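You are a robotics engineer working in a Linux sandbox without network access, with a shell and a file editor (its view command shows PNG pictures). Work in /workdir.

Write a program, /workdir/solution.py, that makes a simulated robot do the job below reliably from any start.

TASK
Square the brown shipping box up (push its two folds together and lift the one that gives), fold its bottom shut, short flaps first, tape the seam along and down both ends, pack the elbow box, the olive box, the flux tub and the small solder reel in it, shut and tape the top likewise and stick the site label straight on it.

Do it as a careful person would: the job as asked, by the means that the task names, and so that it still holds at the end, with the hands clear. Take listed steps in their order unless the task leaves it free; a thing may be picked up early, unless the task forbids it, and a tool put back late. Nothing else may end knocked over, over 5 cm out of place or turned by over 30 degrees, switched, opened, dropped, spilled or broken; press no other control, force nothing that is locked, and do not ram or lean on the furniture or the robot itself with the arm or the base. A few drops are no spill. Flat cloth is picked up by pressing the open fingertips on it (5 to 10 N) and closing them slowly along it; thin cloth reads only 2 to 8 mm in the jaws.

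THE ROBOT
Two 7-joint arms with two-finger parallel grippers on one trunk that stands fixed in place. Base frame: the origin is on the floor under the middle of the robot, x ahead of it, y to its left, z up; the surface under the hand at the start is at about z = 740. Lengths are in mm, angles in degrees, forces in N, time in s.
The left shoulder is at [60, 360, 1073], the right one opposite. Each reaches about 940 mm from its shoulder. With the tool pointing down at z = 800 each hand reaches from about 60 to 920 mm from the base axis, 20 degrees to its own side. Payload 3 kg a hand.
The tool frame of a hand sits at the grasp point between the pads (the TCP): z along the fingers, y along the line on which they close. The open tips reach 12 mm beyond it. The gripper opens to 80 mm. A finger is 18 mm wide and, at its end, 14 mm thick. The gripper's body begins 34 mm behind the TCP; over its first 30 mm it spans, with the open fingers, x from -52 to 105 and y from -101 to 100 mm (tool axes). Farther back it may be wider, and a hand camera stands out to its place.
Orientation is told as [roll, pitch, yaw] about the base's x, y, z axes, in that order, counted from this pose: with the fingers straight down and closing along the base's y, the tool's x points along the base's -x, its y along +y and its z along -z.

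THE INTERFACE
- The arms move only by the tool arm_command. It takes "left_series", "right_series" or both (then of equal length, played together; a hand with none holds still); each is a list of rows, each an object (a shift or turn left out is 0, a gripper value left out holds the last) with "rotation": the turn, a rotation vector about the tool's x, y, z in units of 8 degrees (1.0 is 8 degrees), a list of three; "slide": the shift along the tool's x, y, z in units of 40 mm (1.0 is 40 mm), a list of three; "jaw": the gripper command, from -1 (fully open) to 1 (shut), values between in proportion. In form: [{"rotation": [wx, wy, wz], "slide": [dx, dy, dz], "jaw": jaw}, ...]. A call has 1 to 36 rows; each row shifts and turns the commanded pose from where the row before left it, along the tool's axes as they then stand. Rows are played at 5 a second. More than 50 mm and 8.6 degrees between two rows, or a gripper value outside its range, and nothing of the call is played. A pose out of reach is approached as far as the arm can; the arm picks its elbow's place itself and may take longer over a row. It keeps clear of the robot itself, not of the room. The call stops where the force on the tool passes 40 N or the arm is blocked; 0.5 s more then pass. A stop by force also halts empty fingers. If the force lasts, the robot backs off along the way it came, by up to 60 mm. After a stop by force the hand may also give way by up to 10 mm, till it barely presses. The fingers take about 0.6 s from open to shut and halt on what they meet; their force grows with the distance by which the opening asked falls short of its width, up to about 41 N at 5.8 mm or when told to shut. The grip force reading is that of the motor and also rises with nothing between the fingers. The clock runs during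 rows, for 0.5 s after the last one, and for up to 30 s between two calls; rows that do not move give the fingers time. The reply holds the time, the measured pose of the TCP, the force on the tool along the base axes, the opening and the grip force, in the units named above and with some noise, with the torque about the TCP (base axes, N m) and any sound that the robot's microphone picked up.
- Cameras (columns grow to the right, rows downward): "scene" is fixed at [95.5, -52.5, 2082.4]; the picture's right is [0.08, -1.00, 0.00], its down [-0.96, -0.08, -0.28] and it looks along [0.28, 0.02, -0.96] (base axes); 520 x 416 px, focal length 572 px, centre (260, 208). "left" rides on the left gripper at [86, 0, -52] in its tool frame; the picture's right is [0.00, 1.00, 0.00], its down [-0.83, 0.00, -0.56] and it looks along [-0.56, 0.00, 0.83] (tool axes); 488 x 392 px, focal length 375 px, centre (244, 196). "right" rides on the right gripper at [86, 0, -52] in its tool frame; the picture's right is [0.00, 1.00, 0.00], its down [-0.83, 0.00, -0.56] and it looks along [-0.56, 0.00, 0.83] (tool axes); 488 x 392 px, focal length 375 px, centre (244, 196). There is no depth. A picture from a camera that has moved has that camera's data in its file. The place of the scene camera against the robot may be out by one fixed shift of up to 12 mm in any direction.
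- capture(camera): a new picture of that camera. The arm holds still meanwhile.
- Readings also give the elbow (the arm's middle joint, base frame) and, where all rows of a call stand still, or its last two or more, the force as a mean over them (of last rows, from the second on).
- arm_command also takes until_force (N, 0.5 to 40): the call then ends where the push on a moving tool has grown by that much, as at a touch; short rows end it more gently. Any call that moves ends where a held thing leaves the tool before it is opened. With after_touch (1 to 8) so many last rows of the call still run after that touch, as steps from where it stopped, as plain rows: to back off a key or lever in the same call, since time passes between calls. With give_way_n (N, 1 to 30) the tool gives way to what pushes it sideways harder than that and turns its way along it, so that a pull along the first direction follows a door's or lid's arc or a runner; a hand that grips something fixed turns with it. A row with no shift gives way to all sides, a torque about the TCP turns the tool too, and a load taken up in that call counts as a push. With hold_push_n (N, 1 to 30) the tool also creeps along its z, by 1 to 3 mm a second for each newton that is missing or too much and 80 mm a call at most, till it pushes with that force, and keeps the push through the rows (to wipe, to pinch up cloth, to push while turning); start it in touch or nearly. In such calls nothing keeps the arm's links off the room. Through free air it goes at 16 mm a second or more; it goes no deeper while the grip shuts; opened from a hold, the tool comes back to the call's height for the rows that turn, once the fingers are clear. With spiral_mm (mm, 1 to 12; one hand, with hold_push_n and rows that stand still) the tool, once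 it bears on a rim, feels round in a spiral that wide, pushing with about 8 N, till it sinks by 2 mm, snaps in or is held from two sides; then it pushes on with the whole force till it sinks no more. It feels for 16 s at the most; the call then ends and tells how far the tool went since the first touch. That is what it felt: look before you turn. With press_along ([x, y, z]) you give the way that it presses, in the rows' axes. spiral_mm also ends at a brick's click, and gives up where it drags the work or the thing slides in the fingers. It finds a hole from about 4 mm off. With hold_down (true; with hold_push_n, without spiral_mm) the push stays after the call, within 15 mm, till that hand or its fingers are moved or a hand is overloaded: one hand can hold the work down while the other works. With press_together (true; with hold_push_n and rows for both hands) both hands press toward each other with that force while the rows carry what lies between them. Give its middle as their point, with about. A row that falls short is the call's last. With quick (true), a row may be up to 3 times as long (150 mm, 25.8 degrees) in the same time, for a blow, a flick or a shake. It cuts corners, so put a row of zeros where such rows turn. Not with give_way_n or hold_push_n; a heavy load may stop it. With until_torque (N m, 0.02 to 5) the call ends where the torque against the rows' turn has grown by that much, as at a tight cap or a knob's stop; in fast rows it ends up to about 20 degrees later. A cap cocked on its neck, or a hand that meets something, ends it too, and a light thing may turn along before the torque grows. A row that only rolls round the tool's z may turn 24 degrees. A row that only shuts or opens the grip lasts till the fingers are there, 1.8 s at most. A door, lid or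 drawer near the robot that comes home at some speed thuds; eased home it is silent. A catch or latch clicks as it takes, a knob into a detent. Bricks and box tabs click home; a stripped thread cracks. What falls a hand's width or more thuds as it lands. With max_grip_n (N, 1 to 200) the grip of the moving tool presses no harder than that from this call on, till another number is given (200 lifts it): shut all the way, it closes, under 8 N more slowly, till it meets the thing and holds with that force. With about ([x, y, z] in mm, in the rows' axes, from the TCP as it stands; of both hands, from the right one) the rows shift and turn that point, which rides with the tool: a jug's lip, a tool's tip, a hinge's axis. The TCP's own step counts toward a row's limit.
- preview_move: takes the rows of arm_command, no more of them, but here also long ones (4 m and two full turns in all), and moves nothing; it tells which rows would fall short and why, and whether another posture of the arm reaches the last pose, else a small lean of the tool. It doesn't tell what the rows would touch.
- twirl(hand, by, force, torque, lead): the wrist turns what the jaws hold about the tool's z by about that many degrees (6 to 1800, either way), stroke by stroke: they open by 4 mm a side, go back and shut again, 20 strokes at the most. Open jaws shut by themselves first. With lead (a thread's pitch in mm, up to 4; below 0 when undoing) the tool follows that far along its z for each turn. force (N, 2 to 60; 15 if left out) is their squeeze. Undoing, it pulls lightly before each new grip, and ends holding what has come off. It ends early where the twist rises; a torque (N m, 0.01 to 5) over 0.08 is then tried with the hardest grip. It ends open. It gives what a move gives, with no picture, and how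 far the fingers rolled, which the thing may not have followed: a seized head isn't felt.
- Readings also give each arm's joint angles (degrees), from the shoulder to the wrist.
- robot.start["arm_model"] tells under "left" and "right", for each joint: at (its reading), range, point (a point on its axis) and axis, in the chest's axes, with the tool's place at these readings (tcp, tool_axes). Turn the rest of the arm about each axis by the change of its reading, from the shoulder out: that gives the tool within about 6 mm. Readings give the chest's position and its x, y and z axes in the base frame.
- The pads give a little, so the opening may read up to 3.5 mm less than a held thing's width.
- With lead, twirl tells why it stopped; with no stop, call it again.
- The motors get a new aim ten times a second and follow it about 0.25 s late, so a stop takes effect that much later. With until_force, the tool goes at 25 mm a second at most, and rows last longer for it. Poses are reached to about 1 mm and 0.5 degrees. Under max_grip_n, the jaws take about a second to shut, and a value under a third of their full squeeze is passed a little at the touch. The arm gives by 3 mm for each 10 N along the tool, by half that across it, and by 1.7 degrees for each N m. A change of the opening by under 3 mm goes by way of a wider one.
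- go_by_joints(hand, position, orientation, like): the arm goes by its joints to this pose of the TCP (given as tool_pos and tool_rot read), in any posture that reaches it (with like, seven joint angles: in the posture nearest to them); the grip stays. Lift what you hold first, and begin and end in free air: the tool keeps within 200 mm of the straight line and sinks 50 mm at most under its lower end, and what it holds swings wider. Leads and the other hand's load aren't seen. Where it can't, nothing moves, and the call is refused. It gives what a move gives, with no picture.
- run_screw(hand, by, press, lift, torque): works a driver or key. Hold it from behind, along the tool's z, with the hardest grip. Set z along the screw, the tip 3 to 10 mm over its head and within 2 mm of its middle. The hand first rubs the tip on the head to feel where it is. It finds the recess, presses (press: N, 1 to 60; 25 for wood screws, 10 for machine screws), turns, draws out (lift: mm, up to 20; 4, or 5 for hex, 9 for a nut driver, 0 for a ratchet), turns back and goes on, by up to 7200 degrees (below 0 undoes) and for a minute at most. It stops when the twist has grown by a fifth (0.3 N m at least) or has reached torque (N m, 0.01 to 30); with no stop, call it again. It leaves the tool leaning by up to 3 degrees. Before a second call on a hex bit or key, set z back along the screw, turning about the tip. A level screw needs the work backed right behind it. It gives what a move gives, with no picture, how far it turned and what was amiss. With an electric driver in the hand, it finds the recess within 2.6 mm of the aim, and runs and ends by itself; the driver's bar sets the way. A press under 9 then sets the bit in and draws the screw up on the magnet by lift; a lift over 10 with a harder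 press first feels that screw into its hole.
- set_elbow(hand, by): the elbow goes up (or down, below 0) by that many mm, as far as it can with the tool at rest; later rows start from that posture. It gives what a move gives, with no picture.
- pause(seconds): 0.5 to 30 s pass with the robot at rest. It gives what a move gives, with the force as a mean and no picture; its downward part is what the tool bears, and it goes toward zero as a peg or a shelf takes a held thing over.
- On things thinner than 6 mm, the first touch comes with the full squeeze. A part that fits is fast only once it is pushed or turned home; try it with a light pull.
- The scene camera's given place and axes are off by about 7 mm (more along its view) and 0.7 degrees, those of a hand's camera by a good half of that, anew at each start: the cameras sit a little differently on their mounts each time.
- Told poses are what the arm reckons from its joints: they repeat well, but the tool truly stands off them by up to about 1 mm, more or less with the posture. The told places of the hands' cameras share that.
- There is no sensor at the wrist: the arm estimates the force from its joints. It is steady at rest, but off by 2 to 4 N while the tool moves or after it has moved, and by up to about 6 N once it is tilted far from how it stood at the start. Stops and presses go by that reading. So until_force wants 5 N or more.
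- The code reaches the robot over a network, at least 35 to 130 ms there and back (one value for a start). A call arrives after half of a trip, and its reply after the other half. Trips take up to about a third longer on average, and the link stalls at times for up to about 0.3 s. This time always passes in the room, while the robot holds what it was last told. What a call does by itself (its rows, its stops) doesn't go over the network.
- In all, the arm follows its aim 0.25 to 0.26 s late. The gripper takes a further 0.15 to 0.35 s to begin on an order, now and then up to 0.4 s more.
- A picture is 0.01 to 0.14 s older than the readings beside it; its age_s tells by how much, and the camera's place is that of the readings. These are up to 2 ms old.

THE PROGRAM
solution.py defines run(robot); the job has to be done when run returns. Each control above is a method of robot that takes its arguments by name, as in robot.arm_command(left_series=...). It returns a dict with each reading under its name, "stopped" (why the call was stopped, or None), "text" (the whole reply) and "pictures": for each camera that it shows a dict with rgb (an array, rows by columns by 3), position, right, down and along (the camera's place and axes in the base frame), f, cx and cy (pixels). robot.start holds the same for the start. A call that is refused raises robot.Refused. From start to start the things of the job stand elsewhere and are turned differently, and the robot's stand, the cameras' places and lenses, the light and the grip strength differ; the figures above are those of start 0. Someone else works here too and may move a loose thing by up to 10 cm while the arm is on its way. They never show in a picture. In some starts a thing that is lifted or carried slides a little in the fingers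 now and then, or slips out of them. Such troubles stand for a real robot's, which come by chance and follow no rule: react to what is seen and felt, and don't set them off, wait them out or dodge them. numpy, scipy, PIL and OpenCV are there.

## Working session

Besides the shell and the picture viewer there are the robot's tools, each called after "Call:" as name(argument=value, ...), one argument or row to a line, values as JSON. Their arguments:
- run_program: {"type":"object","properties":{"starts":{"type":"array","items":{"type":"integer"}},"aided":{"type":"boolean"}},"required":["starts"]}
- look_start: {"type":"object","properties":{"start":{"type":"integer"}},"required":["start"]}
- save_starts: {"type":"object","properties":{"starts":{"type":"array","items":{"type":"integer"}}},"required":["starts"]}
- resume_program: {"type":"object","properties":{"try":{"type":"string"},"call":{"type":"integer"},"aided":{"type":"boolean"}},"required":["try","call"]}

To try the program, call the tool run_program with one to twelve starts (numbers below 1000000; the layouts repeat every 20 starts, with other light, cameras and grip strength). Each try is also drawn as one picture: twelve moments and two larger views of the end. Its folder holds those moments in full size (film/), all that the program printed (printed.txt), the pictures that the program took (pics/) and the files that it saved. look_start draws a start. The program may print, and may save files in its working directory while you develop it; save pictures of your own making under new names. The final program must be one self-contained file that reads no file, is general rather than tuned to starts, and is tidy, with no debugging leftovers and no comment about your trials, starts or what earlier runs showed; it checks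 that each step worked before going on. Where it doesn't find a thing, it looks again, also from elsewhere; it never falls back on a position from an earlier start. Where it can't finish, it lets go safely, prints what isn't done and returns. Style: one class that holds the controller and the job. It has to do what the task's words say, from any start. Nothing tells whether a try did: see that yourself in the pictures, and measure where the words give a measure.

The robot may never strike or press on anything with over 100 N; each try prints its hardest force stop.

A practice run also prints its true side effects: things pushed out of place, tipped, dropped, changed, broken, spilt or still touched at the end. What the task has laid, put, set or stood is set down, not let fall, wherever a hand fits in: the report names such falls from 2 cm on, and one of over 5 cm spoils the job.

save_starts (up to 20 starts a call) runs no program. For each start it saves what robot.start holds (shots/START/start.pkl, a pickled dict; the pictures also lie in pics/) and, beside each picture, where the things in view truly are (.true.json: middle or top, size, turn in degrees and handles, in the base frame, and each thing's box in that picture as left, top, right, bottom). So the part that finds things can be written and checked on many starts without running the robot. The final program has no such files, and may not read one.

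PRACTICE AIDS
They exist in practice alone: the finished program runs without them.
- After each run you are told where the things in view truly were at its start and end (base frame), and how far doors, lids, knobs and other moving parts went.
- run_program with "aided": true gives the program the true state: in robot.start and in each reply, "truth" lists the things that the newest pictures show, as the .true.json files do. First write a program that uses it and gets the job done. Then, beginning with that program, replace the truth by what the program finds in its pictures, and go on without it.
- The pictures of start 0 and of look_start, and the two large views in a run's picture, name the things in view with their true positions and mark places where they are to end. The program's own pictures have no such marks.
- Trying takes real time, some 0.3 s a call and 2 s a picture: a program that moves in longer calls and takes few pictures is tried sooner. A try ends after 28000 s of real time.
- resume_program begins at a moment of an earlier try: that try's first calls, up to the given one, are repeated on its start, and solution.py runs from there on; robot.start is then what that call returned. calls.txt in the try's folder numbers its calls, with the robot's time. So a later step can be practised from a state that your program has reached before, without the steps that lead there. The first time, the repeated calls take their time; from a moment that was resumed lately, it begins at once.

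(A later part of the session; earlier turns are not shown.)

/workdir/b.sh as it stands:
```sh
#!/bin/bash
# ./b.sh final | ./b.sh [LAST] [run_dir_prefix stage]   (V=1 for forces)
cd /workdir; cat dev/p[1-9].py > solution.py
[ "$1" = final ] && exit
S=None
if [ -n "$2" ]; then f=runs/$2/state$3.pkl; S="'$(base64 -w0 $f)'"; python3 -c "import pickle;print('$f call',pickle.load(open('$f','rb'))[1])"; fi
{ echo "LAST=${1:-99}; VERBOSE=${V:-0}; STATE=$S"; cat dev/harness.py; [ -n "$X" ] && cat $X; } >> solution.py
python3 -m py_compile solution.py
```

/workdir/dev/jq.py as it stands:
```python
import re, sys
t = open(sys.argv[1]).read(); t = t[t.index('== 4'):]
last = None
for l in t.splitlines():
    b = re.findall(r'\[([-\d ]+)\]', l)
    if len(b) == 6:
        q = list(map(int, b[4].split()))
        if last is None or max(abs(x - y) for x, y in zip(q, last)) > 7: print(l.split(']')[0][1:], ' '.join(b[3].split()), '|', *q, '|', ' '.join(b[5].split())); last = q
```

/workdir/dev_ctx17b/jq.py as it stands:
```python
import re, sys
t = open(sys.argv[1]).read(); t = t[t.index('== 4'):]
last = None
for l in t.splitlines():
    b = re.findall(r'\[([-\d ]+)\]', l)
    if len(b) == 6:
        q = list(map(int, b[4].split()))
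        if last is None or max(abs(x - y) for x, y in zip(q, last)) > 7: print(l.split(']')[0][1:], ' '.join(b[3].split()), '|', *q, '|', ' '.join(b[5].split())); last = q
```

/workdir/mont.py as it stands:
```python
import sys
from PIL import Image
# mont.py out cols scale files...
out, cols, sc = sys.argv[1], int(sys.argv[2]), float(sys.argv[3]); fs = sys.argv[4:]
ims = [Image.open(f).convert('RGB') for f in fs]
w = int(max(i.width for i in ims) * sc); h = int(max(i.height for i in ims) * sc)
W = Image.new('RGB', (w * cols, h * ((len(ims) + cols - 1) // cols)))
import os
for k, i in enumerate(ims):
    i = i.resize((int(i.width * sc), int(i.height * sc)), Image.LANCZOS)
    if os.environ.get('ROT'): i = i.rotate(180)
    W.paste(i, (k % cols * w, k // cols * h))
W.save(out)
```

```bash
cd /workdir; python3 dev/jq.py runs/154_start224/log.txt | sed -n 7,26p; sed -n '/start_tape/,$p' runs/154_start224/log.txt | grep -E "roller|wall \(|STOP|LIMIT" | cut -c1-140; grep LIMIT runs/154_start224/log.txt; grep -E "gun reach" runs/152_start225/log.txt; ls runs/152_start225/state*
```

```text
97 take_gun:1135 686 -618 1033 | 104 -54 -102 88 -53 81 -179 | 204 -597 1246
101 run_tape:1333 518 -479 1306 | 69 -40 -54 99 -33 101 -161 | 64 -537 1347
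102 run_tape:1334 518 -478 1306 | 83 -53 -53 98 -46 110 -152 | 98 -588 1304
106 run_tape:1339 542 32 1236 | 161 -30 -99 80 -33 92 -117 | 245 -339 1341
111 start_tape:1281 534 32 1149 | 157 -31 -99 93 -36 84 -113 | 254 -353 1336
113 bear_on_wall:1239 533 10 1151 | 149 -29 -95 98 -33 81 -115 | 239 -371 1346
117 bear_on_wall:1239 531 -14 1154 | 141 -28 -89 101 -32 80 -116 | 228 -389 1352
121 start_tape:1297 532 4 1226 | 148 -27 -91 88 -30 89 -118 | 228 -367 1353
122 start_tape:1299 528 -21 1220 | 139 -27 -85 94 -30 87 -119 | 217 -388 1358
128 tape_seam:1310 505 -258 1211 | 90 -59 -55 123 -38 82 -127 | 126 -605 1279
132 end_tape:1317 495 -354 1208 | 81 -67 -54 124 -39 88 -135 | 85 -638 1243
133 end_tape:1318 476 -566 1000 | 61 -85 -96 120 -6 79 -187 | -24 -675 1089
137 end_tape:1324 486 -460 1109 | 57 -62 -70 134 -16 68 -169 | -19 -625 1247
139 run_tape:1354 485 -476 1215 | 55 -50 -55 120 -21 84 -164 | -4 -572 1313
142 travel:362 679 -618 1035 | 88 -47 -102 109 -49 45 -180 | 134 -604 1277
145 put_gun_back:1181 485 -635 770 | 87 -49 -125 128 -69 41 -172 | 112 -634 1244
147 put_gun_back:1184 554 -630 837 | 90 -49 -117 120 -59 51 -176 | 134 -623 1252
148 travel:362 466 -179 1207 | 44 -12 -18 109 -3 97 3 | 87 -368 1398
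150 travel:362 451 -499 1149 | 27 -34 -38 132 -21 77 -1 | -27 -461 1371
153 travel:362 499 -362 1097 | 58 -37 -55 136 -20 66 -67 | 36 -527 1353
[111 start_tape:1281] LIMIT right [ 157.2  -31.4  -99.1   92.9  -35.7   84.1 -112.8]
[111 start_tape:1281] roller [-146.1  -45.     3. ] [-146.1  -45.3   -0.3] 21.8 [ 0.8 -1.3 -3.1] [ 0.8 -0.6 13.8] 
[112 start_tape:1286] roller [-128.1  -45.     3. ] [-134.8  -45.8   -0.3] 21.8 [ 2.3  1.7 -4.5] [ 0.4 -1.2 11.8] 
[113 bear_on_wall:1775]    wall (-45.0, 6) [-143.4  -45.6] pry 1.1 [ 1.6  2.9 -4.3] 
[114 bear_on_wall:1775]    wall (-45.0, 6) [-143.5  -45.9] pry 2.2 [ 1.2  1.6 -3.9] 
[115 bear_on_wall:1775]    wall (-45.0, 6) [-141.9  -44.5] pry 3.1 [ 0.7  3.6 -5. ] 
[116 bear_on_wall:1775]    wall (-45.0, 6) [-141.3  -45.8] pry 4.2 [ 1.1  2.8 -4.4] 
[117 bear_on_wall:1775]    wall (-45.0, 6) [-140.7  -44.8] pry 5.3 [ 1.3  3.  -3.2] 
[118 bear_on_wall:1775]    wall (-45.0, 6) [-140.1  -45.2] pry 6.4 [ 1.8  3.9 -4.5] rip
[119 bear_on_wall:1775]    wall (-28, 5) [-139.2  -28.2] pry 7.2 [ 1.2  2.8 -5.1] rip
[120 bear_on_wall:1775]    wall (-6, 4) [-140.6   -5.8] pry 8.3 [ 1.4  2.3 -5.6] rip
[121 start_tape:1297] roller [-132.1   30. ] [-131.6   30.2   -1.2] 21.8 [ 1.2 -1.4 -5. ] [ 1.8 -1.5 11.6] 
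[122 start_tape:1299] roller [-106.1   24. ] [-106.6   23.7   -2.5] 21.8 [ 2.3 -0.6 -4.3] [ 1.7 -2.6 11.1] 
[123 start_tape:1301] roller [-106.1   21. ] [-105.9   21.    -1.7] 21.8 [ 1.1 -1.4 -5.2] [ 0.5 -2.8 12.2] 
[124 start_tape:1301] roller [-106.1   18. ] [-106.2   18.1   -2. ] 21.8 [ 0.5 -1.3 -2.9] [ 0.8 -3.1 11.3] 
[125 start_tape:1301] roller [-106.1   15. ] [-106.5   16.7   -1.9] 21.8 [ 1.4 -0.4  0.8] [ 1.2 -2.4 11.5] rip
[126 start_tape:1301] roller [-106.1   12. ] [-106.4   16.6   -2.2] 21.8 [1.7 0.2 6.4] [ 1.5 -2.2 11.7] 
[128 tape_seam:1310] roller [ 60.   7. -15.] [53.5 12.9 -0.5] 21.8 [1.4 0.3 6.7] [ 0.5 -1.4 -2.1] rip, rip, rip, rip
[129 tape_seam:1312] roller [116.9   6.  -18. ] [111.2  12.4  -1.2] 21.8 [0.2 0.8 6.7] [ 0.6 -2.  -2.8] rip, rip
[132 end_tape:1317] roller [142.1  11.  -18. ] [144.3  10.6  -2.1] 22.2 [-0.1  0.4 -5. ] [-1.  -0.3 10.5] 
[133 end_tape:1318] roller [146.1   2.  -82. ] [144.1   2.1  -0.7] 22.9 [-3.   0.  -4.5] [1.2 0.7 9.5] 
[134 bear_on_wall:1775]    wall (-12, 2) [155.5 -28.9] pry 7.2 [-2.6 -0.8 -4.9] rip
[135 bear_on_wall:1775]    wall (-28, 3) [156.9 -37.8] pry 9.4 [-2.  -1.3 -6.3] rip
[136 bear_on_wall:1775]    wall (-47.0, 2) [156.7 -50.9] pry 10.3 [-3.7  0.8 -6.7] rip
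[137 end_tape:1324] roller [148.7 -45.  -41. ] [147.5 -44.6   1. ] 25.5 [-1.2 -1.5 -4.5] [1.2 1.1 8.3] 
[138 end_tape:1325] roller [221.7 -45.  -37. ] [218.4 -44.    0.1] 25.5 [-1.5 -0.4 -5.6] [-0.3  2.4  8.9] snap
[139 run_tape:1354] roller [256.1  20.  -20. ] [255.8  19.9  -0. ] 23.7 [ 0.4 -1.3 -5.7] [1.3 0.8 9.3] 
[143 put_gun_back:1179] STOP stopped in row 7 (right hand): touch [ 449.7  300.5 1150.4] [ 680.2 -620.2 1014.8]
[106 run_tape:1339] LIMIT right [ 160.6  -29.6  -99.2   80.2  -32.7   92.2 -117. ]
[111 start_tape:1281] LIMIT right [ 157.2  -31.4  -99.1   92.9  -35.7   84.1 -112.8]
[98 sight_gun:1748] gun reach 267.4 [-20.   32.5 265.1] grip 28.1
[107 sight_gun:1748] gun reach None [-19.1  32.5 265. ] grip 27.7
runs/152_start225/state0.pkl
runs/152_start225/state1.pkl
runs/152_start225/state2.pkl
runs/152_start225/state3.pkl
runs/152_start225/state4.pkl
runs/152_start225/state5.pkl
```

```bash
cd /workdir && cat > dev/x.py <<'E'
ATTEMPTS = 2
E
V=2 X=dev/x.py ./b.sh 4
```

```text
(no output)
```

Call:
run_program(
  starts=[225,233,234,221,228,232,241,244],
)

```text
start 225: the program ran to its end; ended at 381 s after 158 calls; force stops 1, the hardest at 40 N; side effects: none; picture: runs/155_start225/film.png
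truly, at the start (base frame, mm): elbow box middle [335.0, 120.0, 764.0], turned 68.0 degrees; brown shipping box inside top [389.0, -219.0, 828.0], turned -83.0 degrees; olive box middle [455.0, 177.0, 760.0], turned 68.0 degrees; flux tub middle [373.0, 213.0, 764.0], turned 68.0 degrees; small solder reel middle [417.0, 82.0, 759.0], turned 68.0 degrees; site label middle [597.0, 27.0, 815.0], turned -69.0 degrees; label feeder middle [621.0, 36.0, 777.0], turned -69.0 degrees; brown shipping box back top flap middle [546.0, -372.0, 752.0], turned to 0.0 degrees (shut 90.0, open 0.0); brown shipping box front top flap middle [526.0, -203.0, 742.0], turned to 0.0 degrees (shut 90.0, open 0.0); order tray middle [394.0, 145.0, 746.0], turned 68.0 degrees; brown shipping box left top flap middle [518.0, -168.0, 749.0], turned to 0.0 degrees (shut 90.0, open 0.0); brown shipping box back wall middle [453.0, -383.0, 752.0], turned to 178.0 degrees (shut 90.0, open 0.0); brown shipping box left wall middle [429.0, -179.0, 749.0], turned to 2.0 degrees (shut 90.0, open 0.0); shipping box leaflet middle [865.0, -195.0, 873.0], turned -86.0 degrees; brown shipping box back bottom flap middle [360.0, -394.0, 752.0], turned to 0.0 degrees (shut 90.0, open 0.0); brown shipping box front bottom flap middle [340.0, -225.0, 742.0], turned to 0.0 degrees (shut 90.0, open 0.0)
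truly, at the end (base frame, mm): brown shipping box middle [398.0, -193.0, 876.0], turned -94.0 degrees; elbow box middle [335.0, 120.0, 764.0], turned 68.0 degrees; brown shipping box inside top [485.0, -199.0, 921.0], turned -94.0 degrees; olive box middle [455.0, 177.0, 760.0], turned 68.0 degrees; flux tub middle [373.0, 213.0, 764.0], turned 68.0 degrees; small solder reel middle [417.0, 82.0, 759.0], turned 68.0 degrees; site label middle [597.0, 27.0, 815.0], turned -69.0 degrees; brown shipping box right bottom flap middle [478.0, -275.0, 923.0], turned to 90.0 degrees (shut 90.0, open 0.0); brown shipping box right wall middle [477.0, -319.0, 876.0], turned to 91.5 degrees (shut 90.0, open 0.0); brown shipping box front bottom flap middle [441.0, -196.0, 927.0], turned to 90.3 degrees (shut 90.0, open 0.0); brown shipping box back bottom flap middle [529.0, -198.0, 927.0], turned to 90.2 degrees (shut 90.0, open 0.0); red tape gun middle [455.0, -634.0, 769.0], turned 5.0 degrees; brown shipping box right top flap middle [477.0, -319.0, 787.0], turned to -0.0 degrees (shut 90.0, open 0.0); brown shipping box back wall middle [572.0, -200.0, 876.0], turned to 88.5 degrees (shut 90.0, open 0.0); order tray middle [394.0, 145.0, 746.0], turned 68.0 degrees; brown shipping box left bottom flap middle [491.0, -119.0, 923.0], turned to 90.0 degrees (shut 90.0, open 0.0)
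truly, parts that move: brown shipping box back top flap turns from 90 (shut) to 0 (open) degrees: 0 at the start, -0.7 to 1.2 on the way, 0.4 at the end; brown shipping box front top flap turns from 90 (shut) to 0 (open) degrees: 0 at the start, 0 to 3.9 on the way, 2 at the end; brown shipping box left top flap turns from 90 (shut) to 0 (open) degrees: 0 at the start, 0 to 0 on the way, 0 at the end; brown shipping box back wall turns from 90 (shut) to 0 (open) degrees: 178 at the start, 48.8 to 178 on the way, 88.5 at the end; brown shipping box left wall turns from 90 (shut) to 0 (open) degrees: 2 at the start, 2 to 131.2 on the way, 91.5 at the end; brown shipping box back bottom flap turns from 90 (shut) to 0 (open) degrees: 0 at the start, 0 to 90.3 on the way, 90.2 at the end; brown shipping box front bottom flap turns from 90 (shut) to 0 (open) degrees: 0 at the start, 0 to 90.3 on the way, 90.3 at the end; brown shipping box right bottom flap turns from 90 (shut) to 0 (open) degrees: -0 at the start, -0 to 148.5 on the way, 90 at the end
DONE

start 233: the program ran to its end; ended at 370 s after 158 calls; force stops 0; side effects: none; picture: runs/155_start233/film.png
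truly, at the start (base frame, mm): elbow box middle [429.0, 324.0, 764.0], turned -24.0 degrees; brown shipping box inside top [469.0, -77.0, 828.0], turned -114.0 degrees; olive box middle [482.0, 203.0, 760.0], turned -24.0 degrees; flux tub middle [521.0, 284.0, 764.0], turned -24.0 degrees; small solder reel middle [388.0, 244.0, 759.0], turned -24.0 degrees; site label middle [649.0, 174.0, 815.0], turned -96.0 degrees; order tray middle [452.0, 265.0, 746.0], turned -24.0 degrees; brown shipping box front top flap middle [595.0, -134.0, 742.0], turned to 0.0 degrees (shut 90.0, open 0.0); brown shipping box left top flap middle [606.0, -100.0, 749.0], turned to 0.0 degrees (shut 90.0, open 0.0); label feeder middle [674.0, 171.0, 777.0], turned -96.0 degrees; brown shipping box back top flap middle [525.0, -289.0, 752.0], turned to 0.0 degrees (shut 90.0, open 0.0); brown shipping box left wall middle [525.0, -63.0, 749.0], turned to 2.0 degrees (shut 90.0, open 0.0); shipping box leaflet middle [893.0, -199.0, 873.0], turned -74.0 degrees; brown shipping box right top flap middle [507.0, -319.0, 745.0], turned to -0.0 degrees (shut 90.0, open 0.0); brown shipping box back wall middle [440.0, -250.0, 752.0], turned to 178.0 degrees (shut 90.0, open 0.0); brown shipping box right wall middle [425.0, -282.0, 745.0], turned to 2.0 degrees (shut 90.0, open 0.0)
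truly, at the end (base frame, mm): brown shipping box middle [402.0, -154.0, 876.0], turned -94.0 degrees; elbow box middle [429.0, 324.0, 764.0], turned -24.0 degrees; olive box middle [482.0, 203.0, 760.0], turned -24.0 degrees; flux tub middle [521.0, 284.0, 764.0], turned -24.0 degrees; small solder reel middle [388.0, 244.0, 759.0], turned -24.0 degrees; site label middle [649.0, 174.0, 815.0], turned -96.0 degrees; brown shipping box right bottom flap middle [481.0, -236.0, 923.0], turned to 90.4 degrees (shut 90.0, open 0.0); brown shipping box right wall middle [480.0, -280.0, 876.0], turned to 91.3 degrees (shut 90.0, open 0.0); red tape gun middle [486.0, -364.0, 827.0], turned -89.0 degrees; brown shipping box front bottom flap middle [445.0, -157.0, 927.0], turned to 90.3 degrees (shut 90.0, open 0.0); order tray middle [452.0, 265.0, 746.0], turned -24.0 degrees; brown shipping box right top flap middle [479.0, -280.0, 787.0], turned to -0.0 degrees (shut 90.0, open 0.0); brown shipping box left wall middle [497.0, -36.0, 876.0], turned to 91.3 degrees (shut 90.0, open 0.0); brown shipping box left bottom flap middle [495.0, -80.0, 923.0], turned to 90.0 degrees (shut 90.0, open 0.0)
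truly, parts that move: brown shipping box front top flap turns from 90 (shut) to 0 (open) degrees: 0 at the start, 0 to 4 on the way, 1.3 at the end; brown shipping box left top flap turns from 90 (shut) to 0 (open) degrees: 0 at the start, 0 to 0 on the way, 0 at the end; brown shipping box back top flap turns from 90 (shut) to 0 (open) degrees: 0 at the start, -0.2 to 1.6 on the way, 1.5 at the end; brown shipping box left wall turns from 90 (shut) to 0 (open) degrees: 2 at the start, 2 to 130.8 on the way, 91.3 at the end; brown shipping box right top flap turns from 90 (shut) to 0 (open) degrees: -0 at the start, -0 to -0 on the way, -0 at the end; brown shipping box back wall turns from 90 (shut) to 0 (open) degrees: 178 at the start, 49.2 to 178 on the way, 88.7 at the end; brown shipping box right wall turns from 90 (shut) to 0 (open) degrees: 2 at the start, 2 to 130.8 on the way, 91.3 at the end; brown shipping box right bottom flap turns from 90 (shut) to 0 (open) degrees: -0 at the start, -0 to 149.1 on the way, 90.4 at the end
TROUBLE [132] what was held slipped out of the fingers tape_bottom:1430 tape:1423 run_tape:1353 end_tape:1325
TROUBLE [153] the tape gun lies on the box tape_bottom:1430 tape:1416 recover_gun:1083
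GAVE UP tape its bottom

start 234: the program ran to its end; ended at 371 s after 155 calls; force stops 0; side effects: none; picture: runs/155_start234/film.png
truly, at the start (base frame, mm): elbow box middle [438.0, 370.0, 764.0], turned -73.0 degrees; brown shipping box inside top [375.0, -33.0, 828.0], turned -92.0 degrees; olive box middle [382.0, 251.0, 760.0], turned -73.0 degrees; flux tub middle [468.0, 275.0, 764.0], turned -73.0 degrees; small solder reel middle [351.0, 348.0, 759.0], turned -73.0 degrees; site label middle [599.0, 202.0, 815.0], turned -101.0 degrees; order tray middle [409.0, 314.0, 746.0], turned -73.0 degrees; label feeder middle [625.0, 197.0, 777.0], turned -101.0 degrees; brown shipping box left wall middle [420.0, 0.0, 749.0], turned to 2.0 degrees (shut 90.0, open 0.0); brown shipping box left bottom flap middle [331.0, 3.0, 749.0], turned to 0.0 degrees (shut 90.0, open 0.0); brown shipping box front bottom flap middle [326.0, -32.0, 742.0], turned to 0.0 degrees (shut 90.0, open 0.0); brown shipping box left top flap middle [510.0, -2.0, 749.0], turned to 0.0 degrees (shut 90.0, open 0.0); brown shipping box front top flap middle [513.0, -38.0, 742.0], turned to 0.0 degrees (shut 90.0, open 0.0); brown shipping box back wall middle [414.0, -204.0, 752.0], turned to 178.0 degrees (shut 90.0, open 0.0); brown shipping box back bottom flap middle [320.0, -202.0, 752.0], turned to 0.0 degrees (shut 90.0, open 0.0); brown shipping box back top flap middle [508.0, -207.0, 752.0], turned to 0.0 degrees (shut 90.0, open 0.0)
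truly, at the end (base frame, mm): brown shipping box middle [400.0, -152.0, 876.0], turned -95.0 degrees; elbow box middle [438.0, 370.0, 764.0], turned -73.0 degrees; brown shipping box inside top [486.0, -159.0, 921.0], turned -95.0 degrees; olive box middle [382.0, 251.0, 760.0], turned -73.0 degrees; flux tub middle [468.0, 275.0, 764.0], turned -73.0 degrees; small solder reel middle [351.0, 348.0, 759.0], turned -73.0 degrees; site label middle [599.0, 202.0, 815.0], turned -101.0 degrees; brown shipping box right bottom flap middle [479.0, -235.0, 922.0], turned to 91.8 degrees (shut 90.0, open 0.0); brown shipping box right wall middle [477.0, -278.0, 876.0], turned to 91.7 degrees (shut 90.0, open 0.0); red tape gun middle [496.0, -482.0, 769.0], turned -18.0 degrees; brown shipping box front bottom flap middle [443.0, -156.0, 927.0], turned to 90.3 degrees (shut 90.0, open 0.0); order tray middle [409.0, 314.0, 746.0], turned -73.0 degrees; brown shipping box back bottom flap middle [530.0, -158.0, 927.0], turned to 90.2 degrees (shut 90.0, open 0.0); brown shipping box right top flap middle [476.0, -278.0, 787.0], turned to -0.0 degrees (shut 90.0, open 0.0); label feeder middle [625.0, 197.0, 777.0], turned -101.0 degrees; brown shipping box left wall middle [496.0, -35.0, 876.0], turned to 91.7 degrees (shut 90.0, open 0.0)
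truly, parts that move: brown shipping box left wall turns from 90 (shut) to 0 (open) degrees: 2 at the start, 2 to 130.7 on the way, 91.7 at the end; brown shipping box left bottom flap turns from 90 (shut) to 0 (open) degrees: 0 at the start, 0 to 147.7 on the way, 90.6 at the end; brown shipping box front bottom flap turns from 90 (shut) to 0 (open) degrees: 0 at the start, 0 to 90.4 on the way, 90.3 at the end; brown shipping box left top flap turns from 90 (shut) to 0 (open) degrees: 0 at the start, 0 to 0 on the way, 0 at the end; brown shipping box front top flap turns from 90 (shut) to 0 (open) degrees: 0 at the start, 0 to 2.7 on the way, 1 at the end; brown shipping box back wall turns from 90 (shut) to 0 (open) degrees: 178 at the start, 49.3 to 178 on the way, 88.3 at the end; brown shipping box back bottom flap turns from 90 (shut) to 0 (open) degrees: 0 at the start, 0 to 90.3 on the way, 90.2 at the end; brown shipping box back top flap turns from 90 (shut) to 0 (open) degrees: 0 at the start, -0.9 to 0.8 on the way, 0.6 at the end
DONE

start 221: the program ran to its end; ended at 375 s after 165 calls; force stops 0; side effects: none; picture: runs/155_start221/film.png
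truly, at the start (base frame, mm): brown shipping box middle [571.0, -206.0, 742.0], turned -87.0 degrees; elbow box middle [623.0, 253.0, 764.0], turned -83.0 degrees; brown shipping box inside top [527.0, -209.0, 828.0], turned -87.0 degrees; olive box middle [545.0, 146.0, 760.0], turned -83.0 degrees; flux tub middle [635.0, 154.0, 764.0], turned -83.0 degrees; small solder reel middle [533.0, 248.0, 759.0], turned -83.0 degrees; site label middle [762.0, 26.0, 815.0], turned -84.0 degrees; brown shipping box left bottom flap middle [479.0, -176.0, 749.0], turned to 0.0 degrees (shut 90.0, open 0.0); brown shipping box front bottom flap middle [477.0, -212.0, 742.0], turned to 0.0 degrees (shut 90.0, open 0.0); brown shipping box left wall middle [569.0, -171.0, 749.0], turned to 2.0 degrees (shut 90.0, open 0.0); order tray middle [583.0, 203.0, 746.0], turned -83.0 degrees; brown shipping box left top flap middle [659.0, -166.0, 749.0], turned to 0.0 degrees (shut 90.0, open 0.0); brown shipping box front top flap middle [665.0, -201.0, 742.0], turned to 0.0 degrees (shut 90.0, open 0.0); brown shipping box back bottom flap middle [487.0, -381.0, 752.0], turned to 0.0 degrees (shut 90.0, open 0.0); brown shipping box back wall middle [581.0, -376.0, 752.0], turned to 178.0 degrees (shut 90.0, open 0.0); label feeder middle [788.0, 29.0, 777.0], turned -84.0 degrees
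truly, at the end (base frame, mm): brown shipping box middle [434.0, -153.0, 876.0], turned -95.0 degrees; elbow box middle [623.0, 253.0, 764.0], turned -83.0 degrees; brown shipping box inside top [520.0, -160.0, 921.0], turned -95.0 degrees; olive box middle [545.0, 146.0, 760.0], turned -83.0 degrees; flux tub middle [635.0, 154.0, 764.0], turned -83.0 degrees; small solder reel middle [533.0, 248.0, 759.0], turned -83.0 degrees; site label middle [762.0, 26.0, 815.0], turned -84.0 degrees; brown shipping box right bottom flap middle [513.0, -236.0, 922.0], turned to 91.1 degrees (shut 90.0, open 0.0); brown shipping box right wall middle [511.0, -279.0, 876.0], turned to 91.2 degrees (shut 90.0, open 0.0); brown shipping box front bottom flap middle [477.0, -156.0, 927.0], turned to 90.3 degrees (shut 90.0, open 0.0); brown shipping box back bottom flap middle [564.0, -160.0, 927.0], turned to 90.2 degrees (shut 90.0, open 0.0); brown shipping box right top flap middle [511.0, -279.0, 787.0], turned to -0.0 degrees (shut 90.0, open 0.0); red tape gun middle [604.0, -621.0, 769.0], turned 5.0 degrees; order tray middle [583.0, 203.0, 746.0], turned -83.0 degrees; brown shipping box left wall middle [530.0, -37.0, 876.0], turned to 91.2 degrees (shut 90.0, open 0.0); brown shipping box left bottom flap middle [528.0, -80.0, 923.0], turned to 90.5 degrees (shut 90.0, open 0.0)
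truly, parts that move: brown shipping box left bottom flap turns from 90 (shut) to 0 (open) degrees: 0 at the start, 0 to 148.2 on the way, 90.5 at the end; brown shipping box front bottom flap turns from 90 (shut) to 0 (open) degrees: 0 at the start, 0 to 90.4 on the way, 90.3 at the end; brown shipping box left wall turns from 90 (shut) to 0 (open) degrees: 2 at the start, 2 to 130.5 on the way, 91.2 at the end; brown shipping box left top flap turns from 90 (shut) to 0 (open) degrees: 0 at the start, 0 to 0 on the way, 0 at the end; brown shipping box front top flap turns from 90 (shut) to 0 (open) degrees: 0 at the start, 0 to 4.1 on the way, 2.1 at the end; brown shipping box back bottom flap turns from 90 (shut) to 0 (open) degrees: 0 at the start, 0 to 90.3 on the way, 90.2 at the end; brown shipping box back wall turns from 90 (shut) to 0 (open) degrees: 178 at the start, 49.5 to 178 on the way, 88.8 at the end; brown shipping box right bottom flap turns from 90 (shut) to 0 (open) degrees: -0 at the start, -0 to 150 on the way, 91.1 at the end
DONE

start 228: the program ran to its end; ended at 423 s after 185 calls; force stops 0; side effects: none; picture: runs/155_start228/film.png
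truly, at the start (base frame, mm): elbow box middle [491.0, 230.0, 764.0], turned -85.0 degrees; brown shipping box inside top [433.0, -124.0, 828.0], turned -80.0 degrees; olive box middle [411.0, 125.0, 760.0], turned -85.0 degrees; flux tub middle [501.0, 131.0, 764.0], turned -85.0 degrees; small solder reel middle [401.0, 227.0, 759.0], turned -85.0 degrees; site label middle [628.0, 160.0, 815.0], turned -104.0 degrees; shipping box leaflet middle [853.0, -142.0, 873.0], turned -90.0 degrees; order tray middle [451.0, 181.0, 746.0], turned -85.0 degrees; brown shipping box back top flap middle [599.0, -267.0, 752.0], turned to 0.0 degrees (shut 90.0, open 0.0); brown shipping box front top flap middle [570.0, -100.0, 742.0], turned to 0.0 degrees (shut 90.0, open 0.0); brown shipping box left top flap middle [560.0, -66.0, 749.0], turned to 0.0 degrees (shut 90.0, open 0.0); label feeder middle [653.0, 154.0, 777.0], turned -104.0 degrees; brown shipping box back wall middle [507.0, -283.0, 752.0], turned to 178.0 degrees (shut 90.0, open 0.0); brown shipping box left wall middle [471.0, -82.0, 749.0], turned to 2.0 degrees (shut 90.0, open 0.0); brown shipping box back bottom flap middle [415.0, -300.0, 752.0], turned to 0.0 degrees (shut 90.0, open 0.0); brown shipping box front bottom flap middle [385.0, -133.0, 742.0], turned to 0.0 degrees (shut 90.0, open 0.0)
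truly, at the end (base frame, mm): brown shipping box middle [400.0, -156.0, 876.0], turned -93.0 degrees; elbow box middle [491.0, 230.0, 764.0], turned -85.0 degrees; brown shipping box inside top [486.0, -161.0, 921.0], turned -93.0 degrees; olive box middle [411.0, 125.0, 760.0], turned -85.0 degrees; flux tub middle [501.0, 131.0, 764.0], turned -85.0 degrees; small solder reel middle [401.0, 227.0, 759.0], turned -85.0 degrees; site label middle [628.0, 160.0, 815.0], turned -104.0 degrees; brown shipping box right bottom flap middle [481.0, -238.0, 923.0], turned to 90.0 degrees (shut 90.0, open 0.0); brown shipping box right wall middle [480.0, -281.0, 876.0], turned to 91.0 degrees (shut 90.0, open 0.0); red tape gun middle [472.0, -533.0, 769.0], turned -39.0 degrees; brown shipping box front bottom flap middle [443.0, -158.0, 927.0], turned to 90.3 degrees (shut 90.0, open 0.0); brown shipping box back bottom flap middle [530.0, -161.0, 927.0], turned to 90.1 degrees (shut 90.0, open 0.0); order tray middle [451.0, 181.0, 746.0], turned -85.0 degrees; brown shipping box right top flap middle [479.0, -281.0, 787.0], turned to -0.0 degrees (shut 90.0, open 0.0); brown shipping box left wall middle [494.0, -38.0, 876.0], turned to 91.0 degrees (shut 90.0, open 0.0); brown shipping box left bottom flap middle [492.0, -81.0, 923.0], turned to 90.1 degrees (shut 90.0, open 0.0)
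truly, parts that move: brown shipping box back top flap turns from 90 (shut) to 0 (open) degrees: 0 at the start, -0.7 to 1 on the way, 0.5 at the end; brown shipping box front top flap turns from 90 (shut) to 0 (open) degrees: 0 at the start, 0 to 3.3 on the way, 1.8 at the end; brown shipping box left top flap turns from 90 (shut) to 0 (open) degrees: 0 at the start, 0 to 0 on the way, 0 at the end; brown shipping box back wall turns from 90 (shut) to 0 (open) degrees: 178 at the start, 48.8 to 178 on the way, 89 at the end; brown shipping box left wall turns from 90 (shut) to 0 (open) degrees: 2 at the start, 2 to 131.2 on the way, 91 at the end; brown shipping box back bottom flap turns from 90 (shut) to 0 (open) degrees: 0 at the start, 0 to 90.3 on the way, 90.1 at the end; brown shipping box front bottom flap turns from 90 (shut) to 0 (open) degrees: 0 at the start, 0 to 90.3 on the way, 90.3 at the end; brown shipping box right bottom flap turns from 90 (shut) to 0 (open) degrees: -0 at the start, -0 to 147.9 on the way, 90 at the end
TROUBLE [150] what was held slipped out of the fingers tape_bottom:1430 tape:1424 put_gun_back:1179
DONE

start 232: the program ran to its end; ended at 367 s after 151 calls; force stops 0; side effects: none; picture: runs/155_start232/film.png
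truly, at the start (base frame, mm): elbow box middle [516.0, 337.0, 764.0], turned -102.0 degrees; brown shipping box inside top [423.0, -89.0, 828.0], turned -102.0 degrees; olive box middle [408.0, 260.0, 760.0], turned -102.0 degrees; flux tub middle [496.0, 239.0, 764.0], turned -102.0 degrees; small solder reel middle [429.0, 360.0, 759.0], turned -102.0 degrees; site label middle [675.0, 148.0, 815.0], turned -63.0 degrees; brown shipping box left top flap middle [562.0, -82.0, 749.0], turned to 0.0 degrees (shut 90.0, open 0.0); brown shipping box front top flap middle [558.0, -117.0, 742.0], turned to 0.0 degrees (shut 90.0, open 0.0); brown shipping box left wall middle [474.0, -64.0, 749.0], turned to 2.0 degrees (shut 90.0, open 0.0); order tray middle [463.0, 302.0, 746.0], turned -102.0 degrees; brown shipping box left bottom flap middle [386.0, -45.0, 749.0], turned to 0.0 degrees (shut 90.0, open 0.0); brown shipping box front bottom flap middle [375.0, -79.0, 742.0], turned to 0.0 degrees (shut 90.0, open 0.0); brown shipping box back top flap middle [523.0, -284.0, 752.0], turned to 0.0 degrees (shut 90.0, open 0.0); brown shipping box back wall middle [431.0, -264.0, 752.0], turned to 178.0 degrees (shut 90.0, open 0.0); label feeder middle [698.0, 159.0, 777.0], turned -63.0 degrees; brown shipping box back bottom flap middle [340.0, -245.0, 752.0], turned to 0.0 degrees (shut 90.0, open 0.0)
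truly, at the end (base frame, mm): brown shipping box middle [400.0, -154.0, 876.0], turned -94.0 degrees; elbow box middle [516.0, 337.0, 764.0], turned -102.0 degrees; brown shipping box inside top [486.0, -161.0, 921.0], turned -94.0 degrees; olive box middle [408.0, 260.0, 760.0], turned -102.0 degrees; flux tub middle [496.0, 239.0, 764.0], turned -102.0 degrees; small solder reel middle [429.0, 360.0, 759.0], turned -102.0 degrees; site label middle [675.0, 148.0, 815.0], turned -63.0 degrees; brown shipping box right bottom flap middle [480.0, -238.0, 923.0], turned to 90.2 degrees (shut 90.0, open 0.0); brown shipping box right wall middle [477.0, -281.0, 876.0], turned to 91.0 degrees (shut 90.0, open 0.0); red tape gun middle [496.0, -530.0, 769.0], turned 5.0 degrees; order tray middle [463.0, 302.0, 746.0], turned -102.0 degrees; brown shipping box front bottom flap middle [443.0, -158.0, 927.0], turned to 90.3 degrees (shut 90.0, open 0.0); brown shipping box back bottom flap middle [530.0, -161.0, 927.0], turned to 90.2 degrees (shut 90.0, open 0.0); brown shipping box right top flap middle [477.0, -281.0, 787.0], turned to -0.0 degrees (shut 90.0, open 0.0); brown shipping box left wall middle [496.0, -38.0, 876.0], turned to 91.0 degrees (shut 90.0, open 0.0); brown shipping box left bottom flap middle [493.0, -81.0, 923.0], turned to 90.4 degrees (shut 90.0, open 0.0)
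truly, parts that move: brown shipping box left top flap turns from 90 (shut) to 0 (open) degrees: 0 at the start, 0 to 0 on the way, 0 at the end; brown shipping box front top flap turns from 90 (shut) to 0 (open) degrees: 0 at the start, 0 to 4.3 on the way, 2.1 at the end; brown shipping box left wall turns from 90 (shut) to 0 (open) degrees: 2 at the start, 2 to 130.7 on the way, 91 at the end; brown shipping box left bottom flap turns from 90 (shut) to 0 (open) degrees: 0 at the start, 0 to 149.1 on the way, 90.4 at the end; brown shipping box front bottom flap turns from 90 (shut) to 0 (open) degrees: 0 at the start, 0 to 90.3 on the way, 90.3 at the end; brown shipping box back top flap turns from 90 (shut) to 0 (open) degrees: 0 at the start, -0.9 to 1.1 on the way, 0.9 at the end; brown shipping box back wall turns from 90 (shut) to 0 (open) degrees: 178 at the start, 49.3 to 178 on the way, 89 at the end; brown shipping box back bottom flap turns from 90 (shut) to 0 (open) degrees: 0 at the start, 0 to 90.3 on the way, 90.2 at the end
DONE

start 241: the program ran to its end; ended at 446 s after 195 calls; force stops 0; side effects: none; picture: runs/155_start241/film.png
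truly, at the start (base frame, mm): brown shipping box middle [571.0, -206.0, 742.0], turned -87.0 degrees; elbow box middle [623.0, 253.0, 764.0], turned -83.0 degrees; brown shipping box inside top [527.0, -209.0, 828.0], turned -87.0 degrees; olive box middle [545.0, 146.0, 760.0], turned -83.0 degrees; flux tub middle [635.0, 154.0, 764.0], turned -83.0 degrees; small solder reel middle [533.0, 248.0, 759.0], turned -83.0 degrees; site label middle [762.0, 26.0, 815.0], turned -84.0 degrees; brown shipping box left wall middle [569.0, -171.0, 749.0], turned to 2.0 degrees (shut 90.0, open 0.0); brown shipping box left bottom flap middle [479.0, -176.0, 749.0], turned to 0.0 degrees (shut 90.0, open 0.0); brown shipping box front bottom flap middle [477.0, -212.0, 742.0], turned to 0.0 degrees (shut 90.0, open 0.0); brown shipping box left top flap middle [659.0, -166.0, 749.0], turned to 0.0 degrees (shut 90.0, open 0.0); order tray middle [583.0, 203.0, 746.0], turned -83.0 degrees; brown shipping box front top flap middle [665.0, -201.0, 742.0], turned to 0.0 degrees (shut 90.0, open 0.0); brown shipping box back wall middle [581.0, -376.0, 752.0], turned to 178.0 degrees (shut 90.0, open 0.0); brown shipping box back bottom flap middle [487.0, -381.0, 752.0], turned to 0.0 degrees (shut 90.0, open 0.0); brown shipping box back top flap middle [675.0, -370.0, 752.0], turned to 0.0 degrees (shut 90.0, open 0.0)
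truly, at the end (base frame, mm): brown shipping box middle [430.0, -155.0, 876.0], turned -94.0 degrees; elbow box middle [623.0, 253.0, 764.0], turned -83.0 degrees; flux tub middle [635.0, 154.0, 764.0], turned -83.0 degrees; small solder reel middle [533.0, 248.0, 759.0], turned -83.0 degrees; site label middle [762.0, 26.0, 815.0], turned -84.0 degrees; brown shipping box right bottom flap middle [510.0, -237.0, 923.0], turned to 90.9 degrees (shut 90.0, open 0.0); brown shipping box right wall middle [508.0, -280.0, 876.0], turned to 91.4 degrees (shut 90.0, open 0.0); red tape gun middle [505.0, -380.0, 827.0], turned -121.0 degrees; brown shipping box front bottom flap middle [473.0, -158.0, 927.0], turned to 90.3 degrees (shut 90.0, open 0.0); brown shipping box back bottom flap middle [560.0, -160.0, 927.0], turned to 90.2 degrees (shut 90.0, open 0.0); brown shipping box right top flap middle [507.0, -280.0, 787.0], turned to -0.0 degrees (shut 90.0, open 0.0); order tray middle [583.0, 203.0, 746.0], turned -83.0 degrees; brown shipping box left wall middle [525.0, -37.0, 876.0], turned to 91.4 degrees (shut 90.0, open 0.0); brown shipping box left bottom flap middle [523.0, -80.0, 923.0], turned to 90.3 degrees (shut 90.0, open 0.0)
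truly, parts that move: brown shipping box left wall turns from 90 (shut) to 0 (open) degrees: 2 at the start, 2 to 131.1 on the way, 91.4 at the end; brown shipping box left bottom flap turns from 90 (shut) to 0 (open) degrees: 0 at the start, 0 to 148 on the way, 90.3 at the end; brown shipping box front bottom flap turns from 90 (shut) to 0 (open) degrees: 0 at the start, 0 to 90.3 on the way, 90.3 at the end; brown shipping box left top flap turns from 90 (shut) to 0 (open) degrees: 0 at the start, 0 to 0 on the way, 0 at the end; brown shipping box front top flap turns from 90 (shut) to 0 (open) degrees: 0 at the start, 0 to 3.1 on the way, 1.1 at the end; brown shipping box back wall turns from 90 (shut) to 0 (open) degrees: 178 at the start, 48.9 to 178 on the way, 88.6 at the end; brown shipping box back bottom flap turns from 90 (shut) to 0 (open) degrees: 0 at the start, 0 to 90.3 on the way, 90.2 at the end; brown shipping box back top flap turns from 90 (shut) to 0 (open) degrees: 0 at the start, -1 to 1 on the way, 0.9 at the end
TROUBLE [118] the tape does not stick tape_bottom:1430 tape:1423 run_tape:1344 start_tape:1289
TROUBLE [190] what was held slipped out of the fingers tape_bottom:1430 tape:1423 run_tape:1356
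GAVE UP tape its bottom

start 244: the program ran to its end; ended at 527 s after 218 calls; force stops 0; side effects: none; picture: runs/155_start244/film.png
truly, at the start (base frame, mm): brown shipping box middle [688.0, -158.0, 742.0], turned -66.0 degrees; elbow box middle [593.0, 217.0, 764.0], turned -87.0 degrees; brown shipping box inside top [647.0, -177.0, 828.0], turned -66.0 degrees; olive box middle [508.0, 116.0, 760.0], turned -87.0 degrees; flux tub middle [598.0, 117.0, 764.0], turned -87.0 degrees; small solder reel middle [503.0, 217.0, 759.0], turned -87.0 degrees; site label middle [760.0, 102.0, 815.0], turned -109.0 degrees; brown shipping box left bottom flap middle [591.0, -163.0, 749.0], turned to 0.0 degrees (shut 90.0, open 0.0); brown shipping box front bottom flap middle [602.0, -197.0, 742.0], turned to 0.0 degrees (shut 90.0, open 0.0); brown shipping box left wall middle [673.0, -126.0, 749.0], turned to 2.0 degrees (shut 90.0, open 0.0); brown shipping box back bottom flap middle [672.0, -352.0, 752.0], turned to 0.0 degrees (shut 90.0, open 0.0); brown shipping box back wall middle [757.0, -313.0, 752.0], turned to 178.0 degrees (shut 90.0, open 0.0); order tray middle [550.0, 170.0, 746.0], turned -87.0 degrees; brown shipping box left top flap middle [755.0, -89.0, 749.0], turned to 0.0 degrees (shut 90.0, open 0.0); brown shipping box front top flap middle [773.0, -120.0, 742.0], turned to 0.0 degrees (shut 90.0, open 0.0); label feeder middle [785.0, 93.0, 777.0], turned -109.0 degrees
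truly, at the end (base frame, mm): brown shipping box middle [437.0, -160.0, 876.0], turned -94.0 degrees; elbow box middle [593.0, 217.0, 764.0], turned -87.0 degrees; brown shipping box inside top [524.0, -166.0, 921.0], turned -94.0 degrees; olive box middle [508.0, 116.0, 760.0], turned -87.0 degrees; flux tub middle [598.0, 117.0, 764.0], turned -87.0 degrees; small solder reel middle [503.0, 217.0, 759.0], turned -87.0 degrees; site label middle [760.0, 102.0, 815.0], turned -109.0 degrees; brown shipping box right bottom flap middle [517.0, -242.0, 923.0], turned to 90.4 degrees (shut 90.0, open 0.0); brown shipping box right wall middle [516.0, -285.0, 876.0], turned to 91.7 degrees (shut 90.0, open 0.0); red tape gun middle [514.0, -457.0, 769.0], turned 60.0 degrees; brown shipping box front bottom flap middle [480.0, -163.0, 927.0], turned to 90.3 degrees (shut 90.0, open 0.0); brown shipping box back bottom flap middle [568.0, -164.0, 927.0], turned to 90.1 degrees (shut 90.0, open 0.0); brown shipping box right top flap middle [516.0, -285.0, 787.0], turned to 0.5 degrees (shut 90.0, open 0.0); order tray middle [550.0, 170.0, 746.0], turned -87.0 degrees; brown shipping box left wall middle [533.0, -42.0, 876.0], turned to 91.7 degrees (shut 90.0, open 0.0)
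truly, parts that move: brown shipping box left bottom flap turns from 90 (shut) to 0 (open) degrees: 0 at the start, 0 to 147.8 on the way, 90.1 at the end; brown shipping box front bottom flap turns from 90 (shut) to 0 (open) degrees: 0 at the start, 0 to 90.3 on the way, 90.3 at the end; brown shipping box left wall turns from 90 (shut) to 0 (open) degrees: 2 at the start, 2 to 130.1 on the way, 91.7 at the end; brown shipping box back bottom flap turns from 90 (shut) to 0 (open) degrees: 0 at the start, 0 to 90.3 on the way, 90.1 at the end; brown shipping box back wall turns from 90 (shut) to 0 (open) degrees: 178 at the start, 49.9 to 178 on the way, 88.3 at the end; brown shipping box left top flap turns from 90 (shut) to 0 (open) degrees: 0 at the start, 0 to 0 on the way, 0 at the end; brown shipping box front top flap turns from 90 (shut) to 0 (open) degrees: 0 at the start, 0 to 2.8 on the way, 0.8 at the end; brown shipping box right bottom flap turns from 90 (shut) to 0 (open) degrees: -0 at the start, -0 to 149.1 on the way, 90.4 at the end
TROUBLE [131] what was held slipped out of the fingers tape_bottom:1430 tape:1423 run_tape:1353 end_tape:1318
TROUBLE [208] what was held slipped out of the fingers tape_bottom:1430 tape:1423 run_tape:1353 end_tape:1320 bear_on_wall:1775 bear_on_wall:1240
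GAVE UP tape its bottom
```

```bash
cd /workdir; cp dev_ctx17b/solution_final.py solution.py; for s in 233 241 244 225; do echo == $s; sed -n '/== 4/,$p' runs/155_start$s/log.txt | grep -E "gun reach|end_tape.*roller|run_tape:135.*roller|wall \((-12|-28, 3|-47)|STOP|TROUBLE|heard" | cut -c1-150 | head -26; done; python3 mont.py v/a.png 3 0.9 $(ls runs/155_start233/film/1[01]_*) $(ls runs/155_start241/film/11_*)
```

```text
== 233
[91 take_gun:1136] STOP stopped in row 9 (right hand): touch [ 450.2  300.  1150.2] [ 599.6 -547.9 1021. ]
[93 sight_gun:1754] gun reach 268.4 [-17.7  32.5 266.4] grip 26.0
[103 sight_gun:1754] gun reach None [-17.9  32.5 266.3] grip 25.7
[125 end_tape:1317] roller [142.1  11.  -18. ] [144.8  11.1  -0.3] 22.1 [ 1.5 -0.3 -4.2] [-0.5  2.8 11. ] 
[126 end_tape:1318] roller [146.1   2.  -82. ] [144.8   0.9  -0.8] 22.6 [0.2 2.1 1.1] [ 0.8  2.1 11. ] 
[127 bear_on_wall:1775]    wall (-12, 2) [156.6 -34.6] pry 7.5 [ 1.6 -0.2  1. ] 
[128 bear_on_wall:1775]    wall (-28, 3) [153.7 -28.3] pry 7.5 [0.3 0.  1.1] 
[129 bear_on_wall:1775]    wall (-28, 3) [151.6 -29.7] pry 8.1 [0.4 0.  0.5] rip
[130 bear_on_wall:1775]    wall (-47.0, 2) [150.7 -49.9] pry 8.6 [ 1.8 -0.4  1.1] rip
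[131 end_tape:1324] roller [142.7 -45.  -41. ] [140.2 -44.3   0.9] 25.0 [ 0.6  0.7 -2.8] [ 0.8  2.1 11.8] 
[132 end_tape:1325] heard: snap, thud, thud
[132 end_tape:1325] STOP stopped in row 6 (right hand): the held thing left the tool; the commanded pose is now the measured one [490.5 -74.6 943.7] [
TROUBLE [132] what was held slipped out of the fingers tape_bottom:1430 tape:1423 run_tape:1353 end_tape:1325
TROUBLE [153] the tape gun lies on the box tape_bottom:1430 tape:1416 recover_gun:1083
== 241
[102 take_gun:1136] STOP stopped in row 8 (right hand): touch [ 449.4  300.3 1150.9] [ 674.8 -640.5 1022.1]
[104 sight_gun:1754] gun reach 269.5 [-20.5  32.5 267.1] grip 20.9
[114 sight_gun:1754] gun reach None [-21.4  32.5 269.4] grip 21.0
TROUBLE [118] the tape does not stick tape_bottom:1430 tape:1423 run_tape:1344 start_tape:1289
[126 put_gun_back:1179] STOP stopped in row 7 (right hand): touch [ 401.4 -151.5 1023.4] [ 664.2 -641.  1017.3]
[148 take_gun:1136] STOP stopped in row 8 (right hand): touch [ 450.   299.1 1150.7] [ 670.  -638.  1023.2]
[150 sight_gun:1754] gun reach 270.6 [-20.4  32.5 268.3] grip 20.3
[160 sight_gun:1754] gun reach None [-21.8  32.5 270.8] grip 20.8
[180 end_tape:1317] roller [142.1  11.  -18. ] [144.2  11.5   1.2] 22.2 [-0.4  2.6 -4. ] [-0.8 -0.1 11.5] 
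[181 end_tape:1318] roller [146.1   2.  -82. ] [145.4   0.7   0.1] 23.1 [-1.   1.5 -2.2] [ 0.2  0.9 10.6] 
[182 bear_on_wall:1775]    wall (-12, 2) [157.5 -28.4] pry 6.7 [-0.1  0.4 -3.8] rip
[183 bear_on_wall:1775]    wall (-28, 3) [153.6 -27.9] pry 6.7 [ 0.8  1.5 -3.3] 
[184 bear_on_wall:1775]    wall (-47.0, 2) [155.7 -55.4] pry 8.6 [ 0.7  1.  -3.8] 
[185 bear_on_wall:1775]    wall (-47.0, 2) [155.2 -49.7] pry 9.2 [ 2.1  0.8 -3. ] 
[186 bear_on_wall:1775]    wall (-47.0, 2) [154.5 -48.3] pry 9.7 [ 0.5  1.4 -3.3] rip
[187 end_tape:1324] roller [146.5 -45.  -41. ] [145.3 -44.8   0.8] 25.5 [-0.6 -0.5 -4.7] [-0.5  1.3 11.5] 
[188 end_tape:1325] heard: snap
[188 end_tape:1325] roller [219.5 -45.  -37. ] [217.3 -44.6   0.6] 25.5 [ 0.2  1.4 -4.3] [-0.5  1.2 11.7] snap
[189 run_tape:1354] roller [256.1  20.  -20. ] [257.4  19.6   0.6] 0.0 [-0.8  0.3 -1. ] [ 0.2  1.2 11.7] 
[190 run_tape:1356] STOP stopped in row 2 (right hand): the held thing left the tool; the commanded pose is now the measured one [517.8 -74.8 944. ] [
TROUBLE [190] what was held slipped out of the fingers tape_bottom:1430 tape:1423 run_tape:1356
== 244
[98 take_gun:1136] STOP stopped in row 10 (right hand): touch [ 449.2  300.  1150.2] [ 690.6 -617.3 1018.9]
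[100 sight_gun:1754] gun reach 266.3 [-27.   32.5 263. ] grip 24.1
[110 sight_gun:1754] gun reach None [-27.7  32.5 265.9] grip 23.9
[130 end_tape:1317] roller [142.1  11.  -18. ] [143.5   9.4   1.5] 22.0 [ 3.5 -0.6 -4. ] [-2.5 -0.2  7.8] 
[131 end_tape:1318] heard: snap, thud
[131 end_tape:1318] STOP stopped in row 9 (right hand): the held thing left the tool; the commanded pose is now the measured one [530.  -77.7 944. ] [
TROUBLE [131] what was held slipped out of the fingers tape_bottom:1430 tape:1423 run_tape:1353 end_tape:1318
[175 take_gun:1136] STOP stopped in row 10 (right hand): touch [ 450.8  300.1 1149.8] [ 691.2 -618.7 1018.1]
[177 sight_gun:1754] gun reach 265.5 [-30.9  32.5 261.6] grip 23.9
[187 sight_gun:1754] gun reach None [-32.1  32.5 262.5] grip 23.8
[206 end_tape:1317] roller [142.1  11.  -18. ] [144.   11.2   0.5] 22.0 [ 0.6  0.3 -4.3] [0.1 1.2 7.5] rip
[207 end_tape:1318] roller [146.1   2.  -82. ] [145.4   0.5   0.3] 22.8 [ 0.5  0.7 -6.1] [-1.1  0.8  7.9] 
[208 bear_on_wall:1240] heard: snap, thud
[208 bear_on_wall:1240] STOP stopped in row 5 (right hand): the held thing left the tool; the commanded pose is now the measured one [530.5 -78.5 943.
TROUBLE [208] what was held slipped out of the fingers tape_bottom:1430 tape:1423 run_tape:1353 end_tape:1320 bear_on_wall:1775 bear_on_wall:1240
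== 225
[96 take_gun:1136] STOP stopped in row 10 (right hand): touch [ 449.9  300.6 1149.7] [ 528.  -644.8 1020.5]
[98 sight_gun:1754] gun reach 267.9 [-19.1  32.5 265.7] grip 28.0
[108 sight_gun:1754] gun reach None [-18.9  32.5 266.3] grip 27.6
[129 end_tape:1317] roller [142.1  11.  -18. ] [143.8  11.9   0.8] 21.9 [ 1.1 -0.5 -2.9] [-0.1 -3.1 10.9] 
[130 end_tape:1318] roller [146.1   2.  -82. ] [144.4   1.    0.4] 22.6 [0.2 1.2 0.3] [-0.2 -2.4 10.4] rip
[131 bear_on_wall:1775]    wall (-12, 2) [150.1 -19.5] pry 3.6 [ 0.2  1.4 -0.8] 
[132 bear_on_wall:1240] STOP stopped in row 5 (left hand): the force on the tool passed its limit at 40 N (the readings are from after the  [ 491.8 -1
[133 bear_on_wall:1775]    wall (-28, 3) [156.9 -35.8] pry 5.3 [-0.2  0.9  0.4] 
[134 bear_on_wall:1775]    wall (-47.0, 2) [154.2 -45.5] pry 5.3 [ 0.8  1.8 -1.6] 
[135 bear_on_wall:1775]    wall (-47.0, 2) [151.9 -46.2] pry 5.3 [-0.5  1.2 -1.4] 
[136 bear_on_wall:1775]    wall (-47.0, 2) [152.1 -52.3] pry 6.4 [1.2 1.1 0. ] rip
[137 end_tape:1324] roller [144.1 -45.  -41. ] [142.9 -43.9   0.3] 24.2 [ 0.7 -0.4 -3.4] [ 0.1 -0.8 12.4] 
[138 end_tape:1325] heard: snap
[138 end_tape:1325] roller [217.1 -45.  -37. ] [215.8 -44.2   0.1] 24.2 [ 0.2  1.1 -2.1] [-0.6  0.7 13. ] snap
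[139 run_tape:1354] roller [256.1  20.  -20. ] [255.4  20.2   0.6] 23.8 [ 0.1  0.8 -2. ] [-0.3  0.1 13.5] 
[143 put_gun_back:1179] STOP stopped in row 8 (right hand): touch [ 450.3  299.4 1152.6] [ 521.7 -646.5 1014.7]
```

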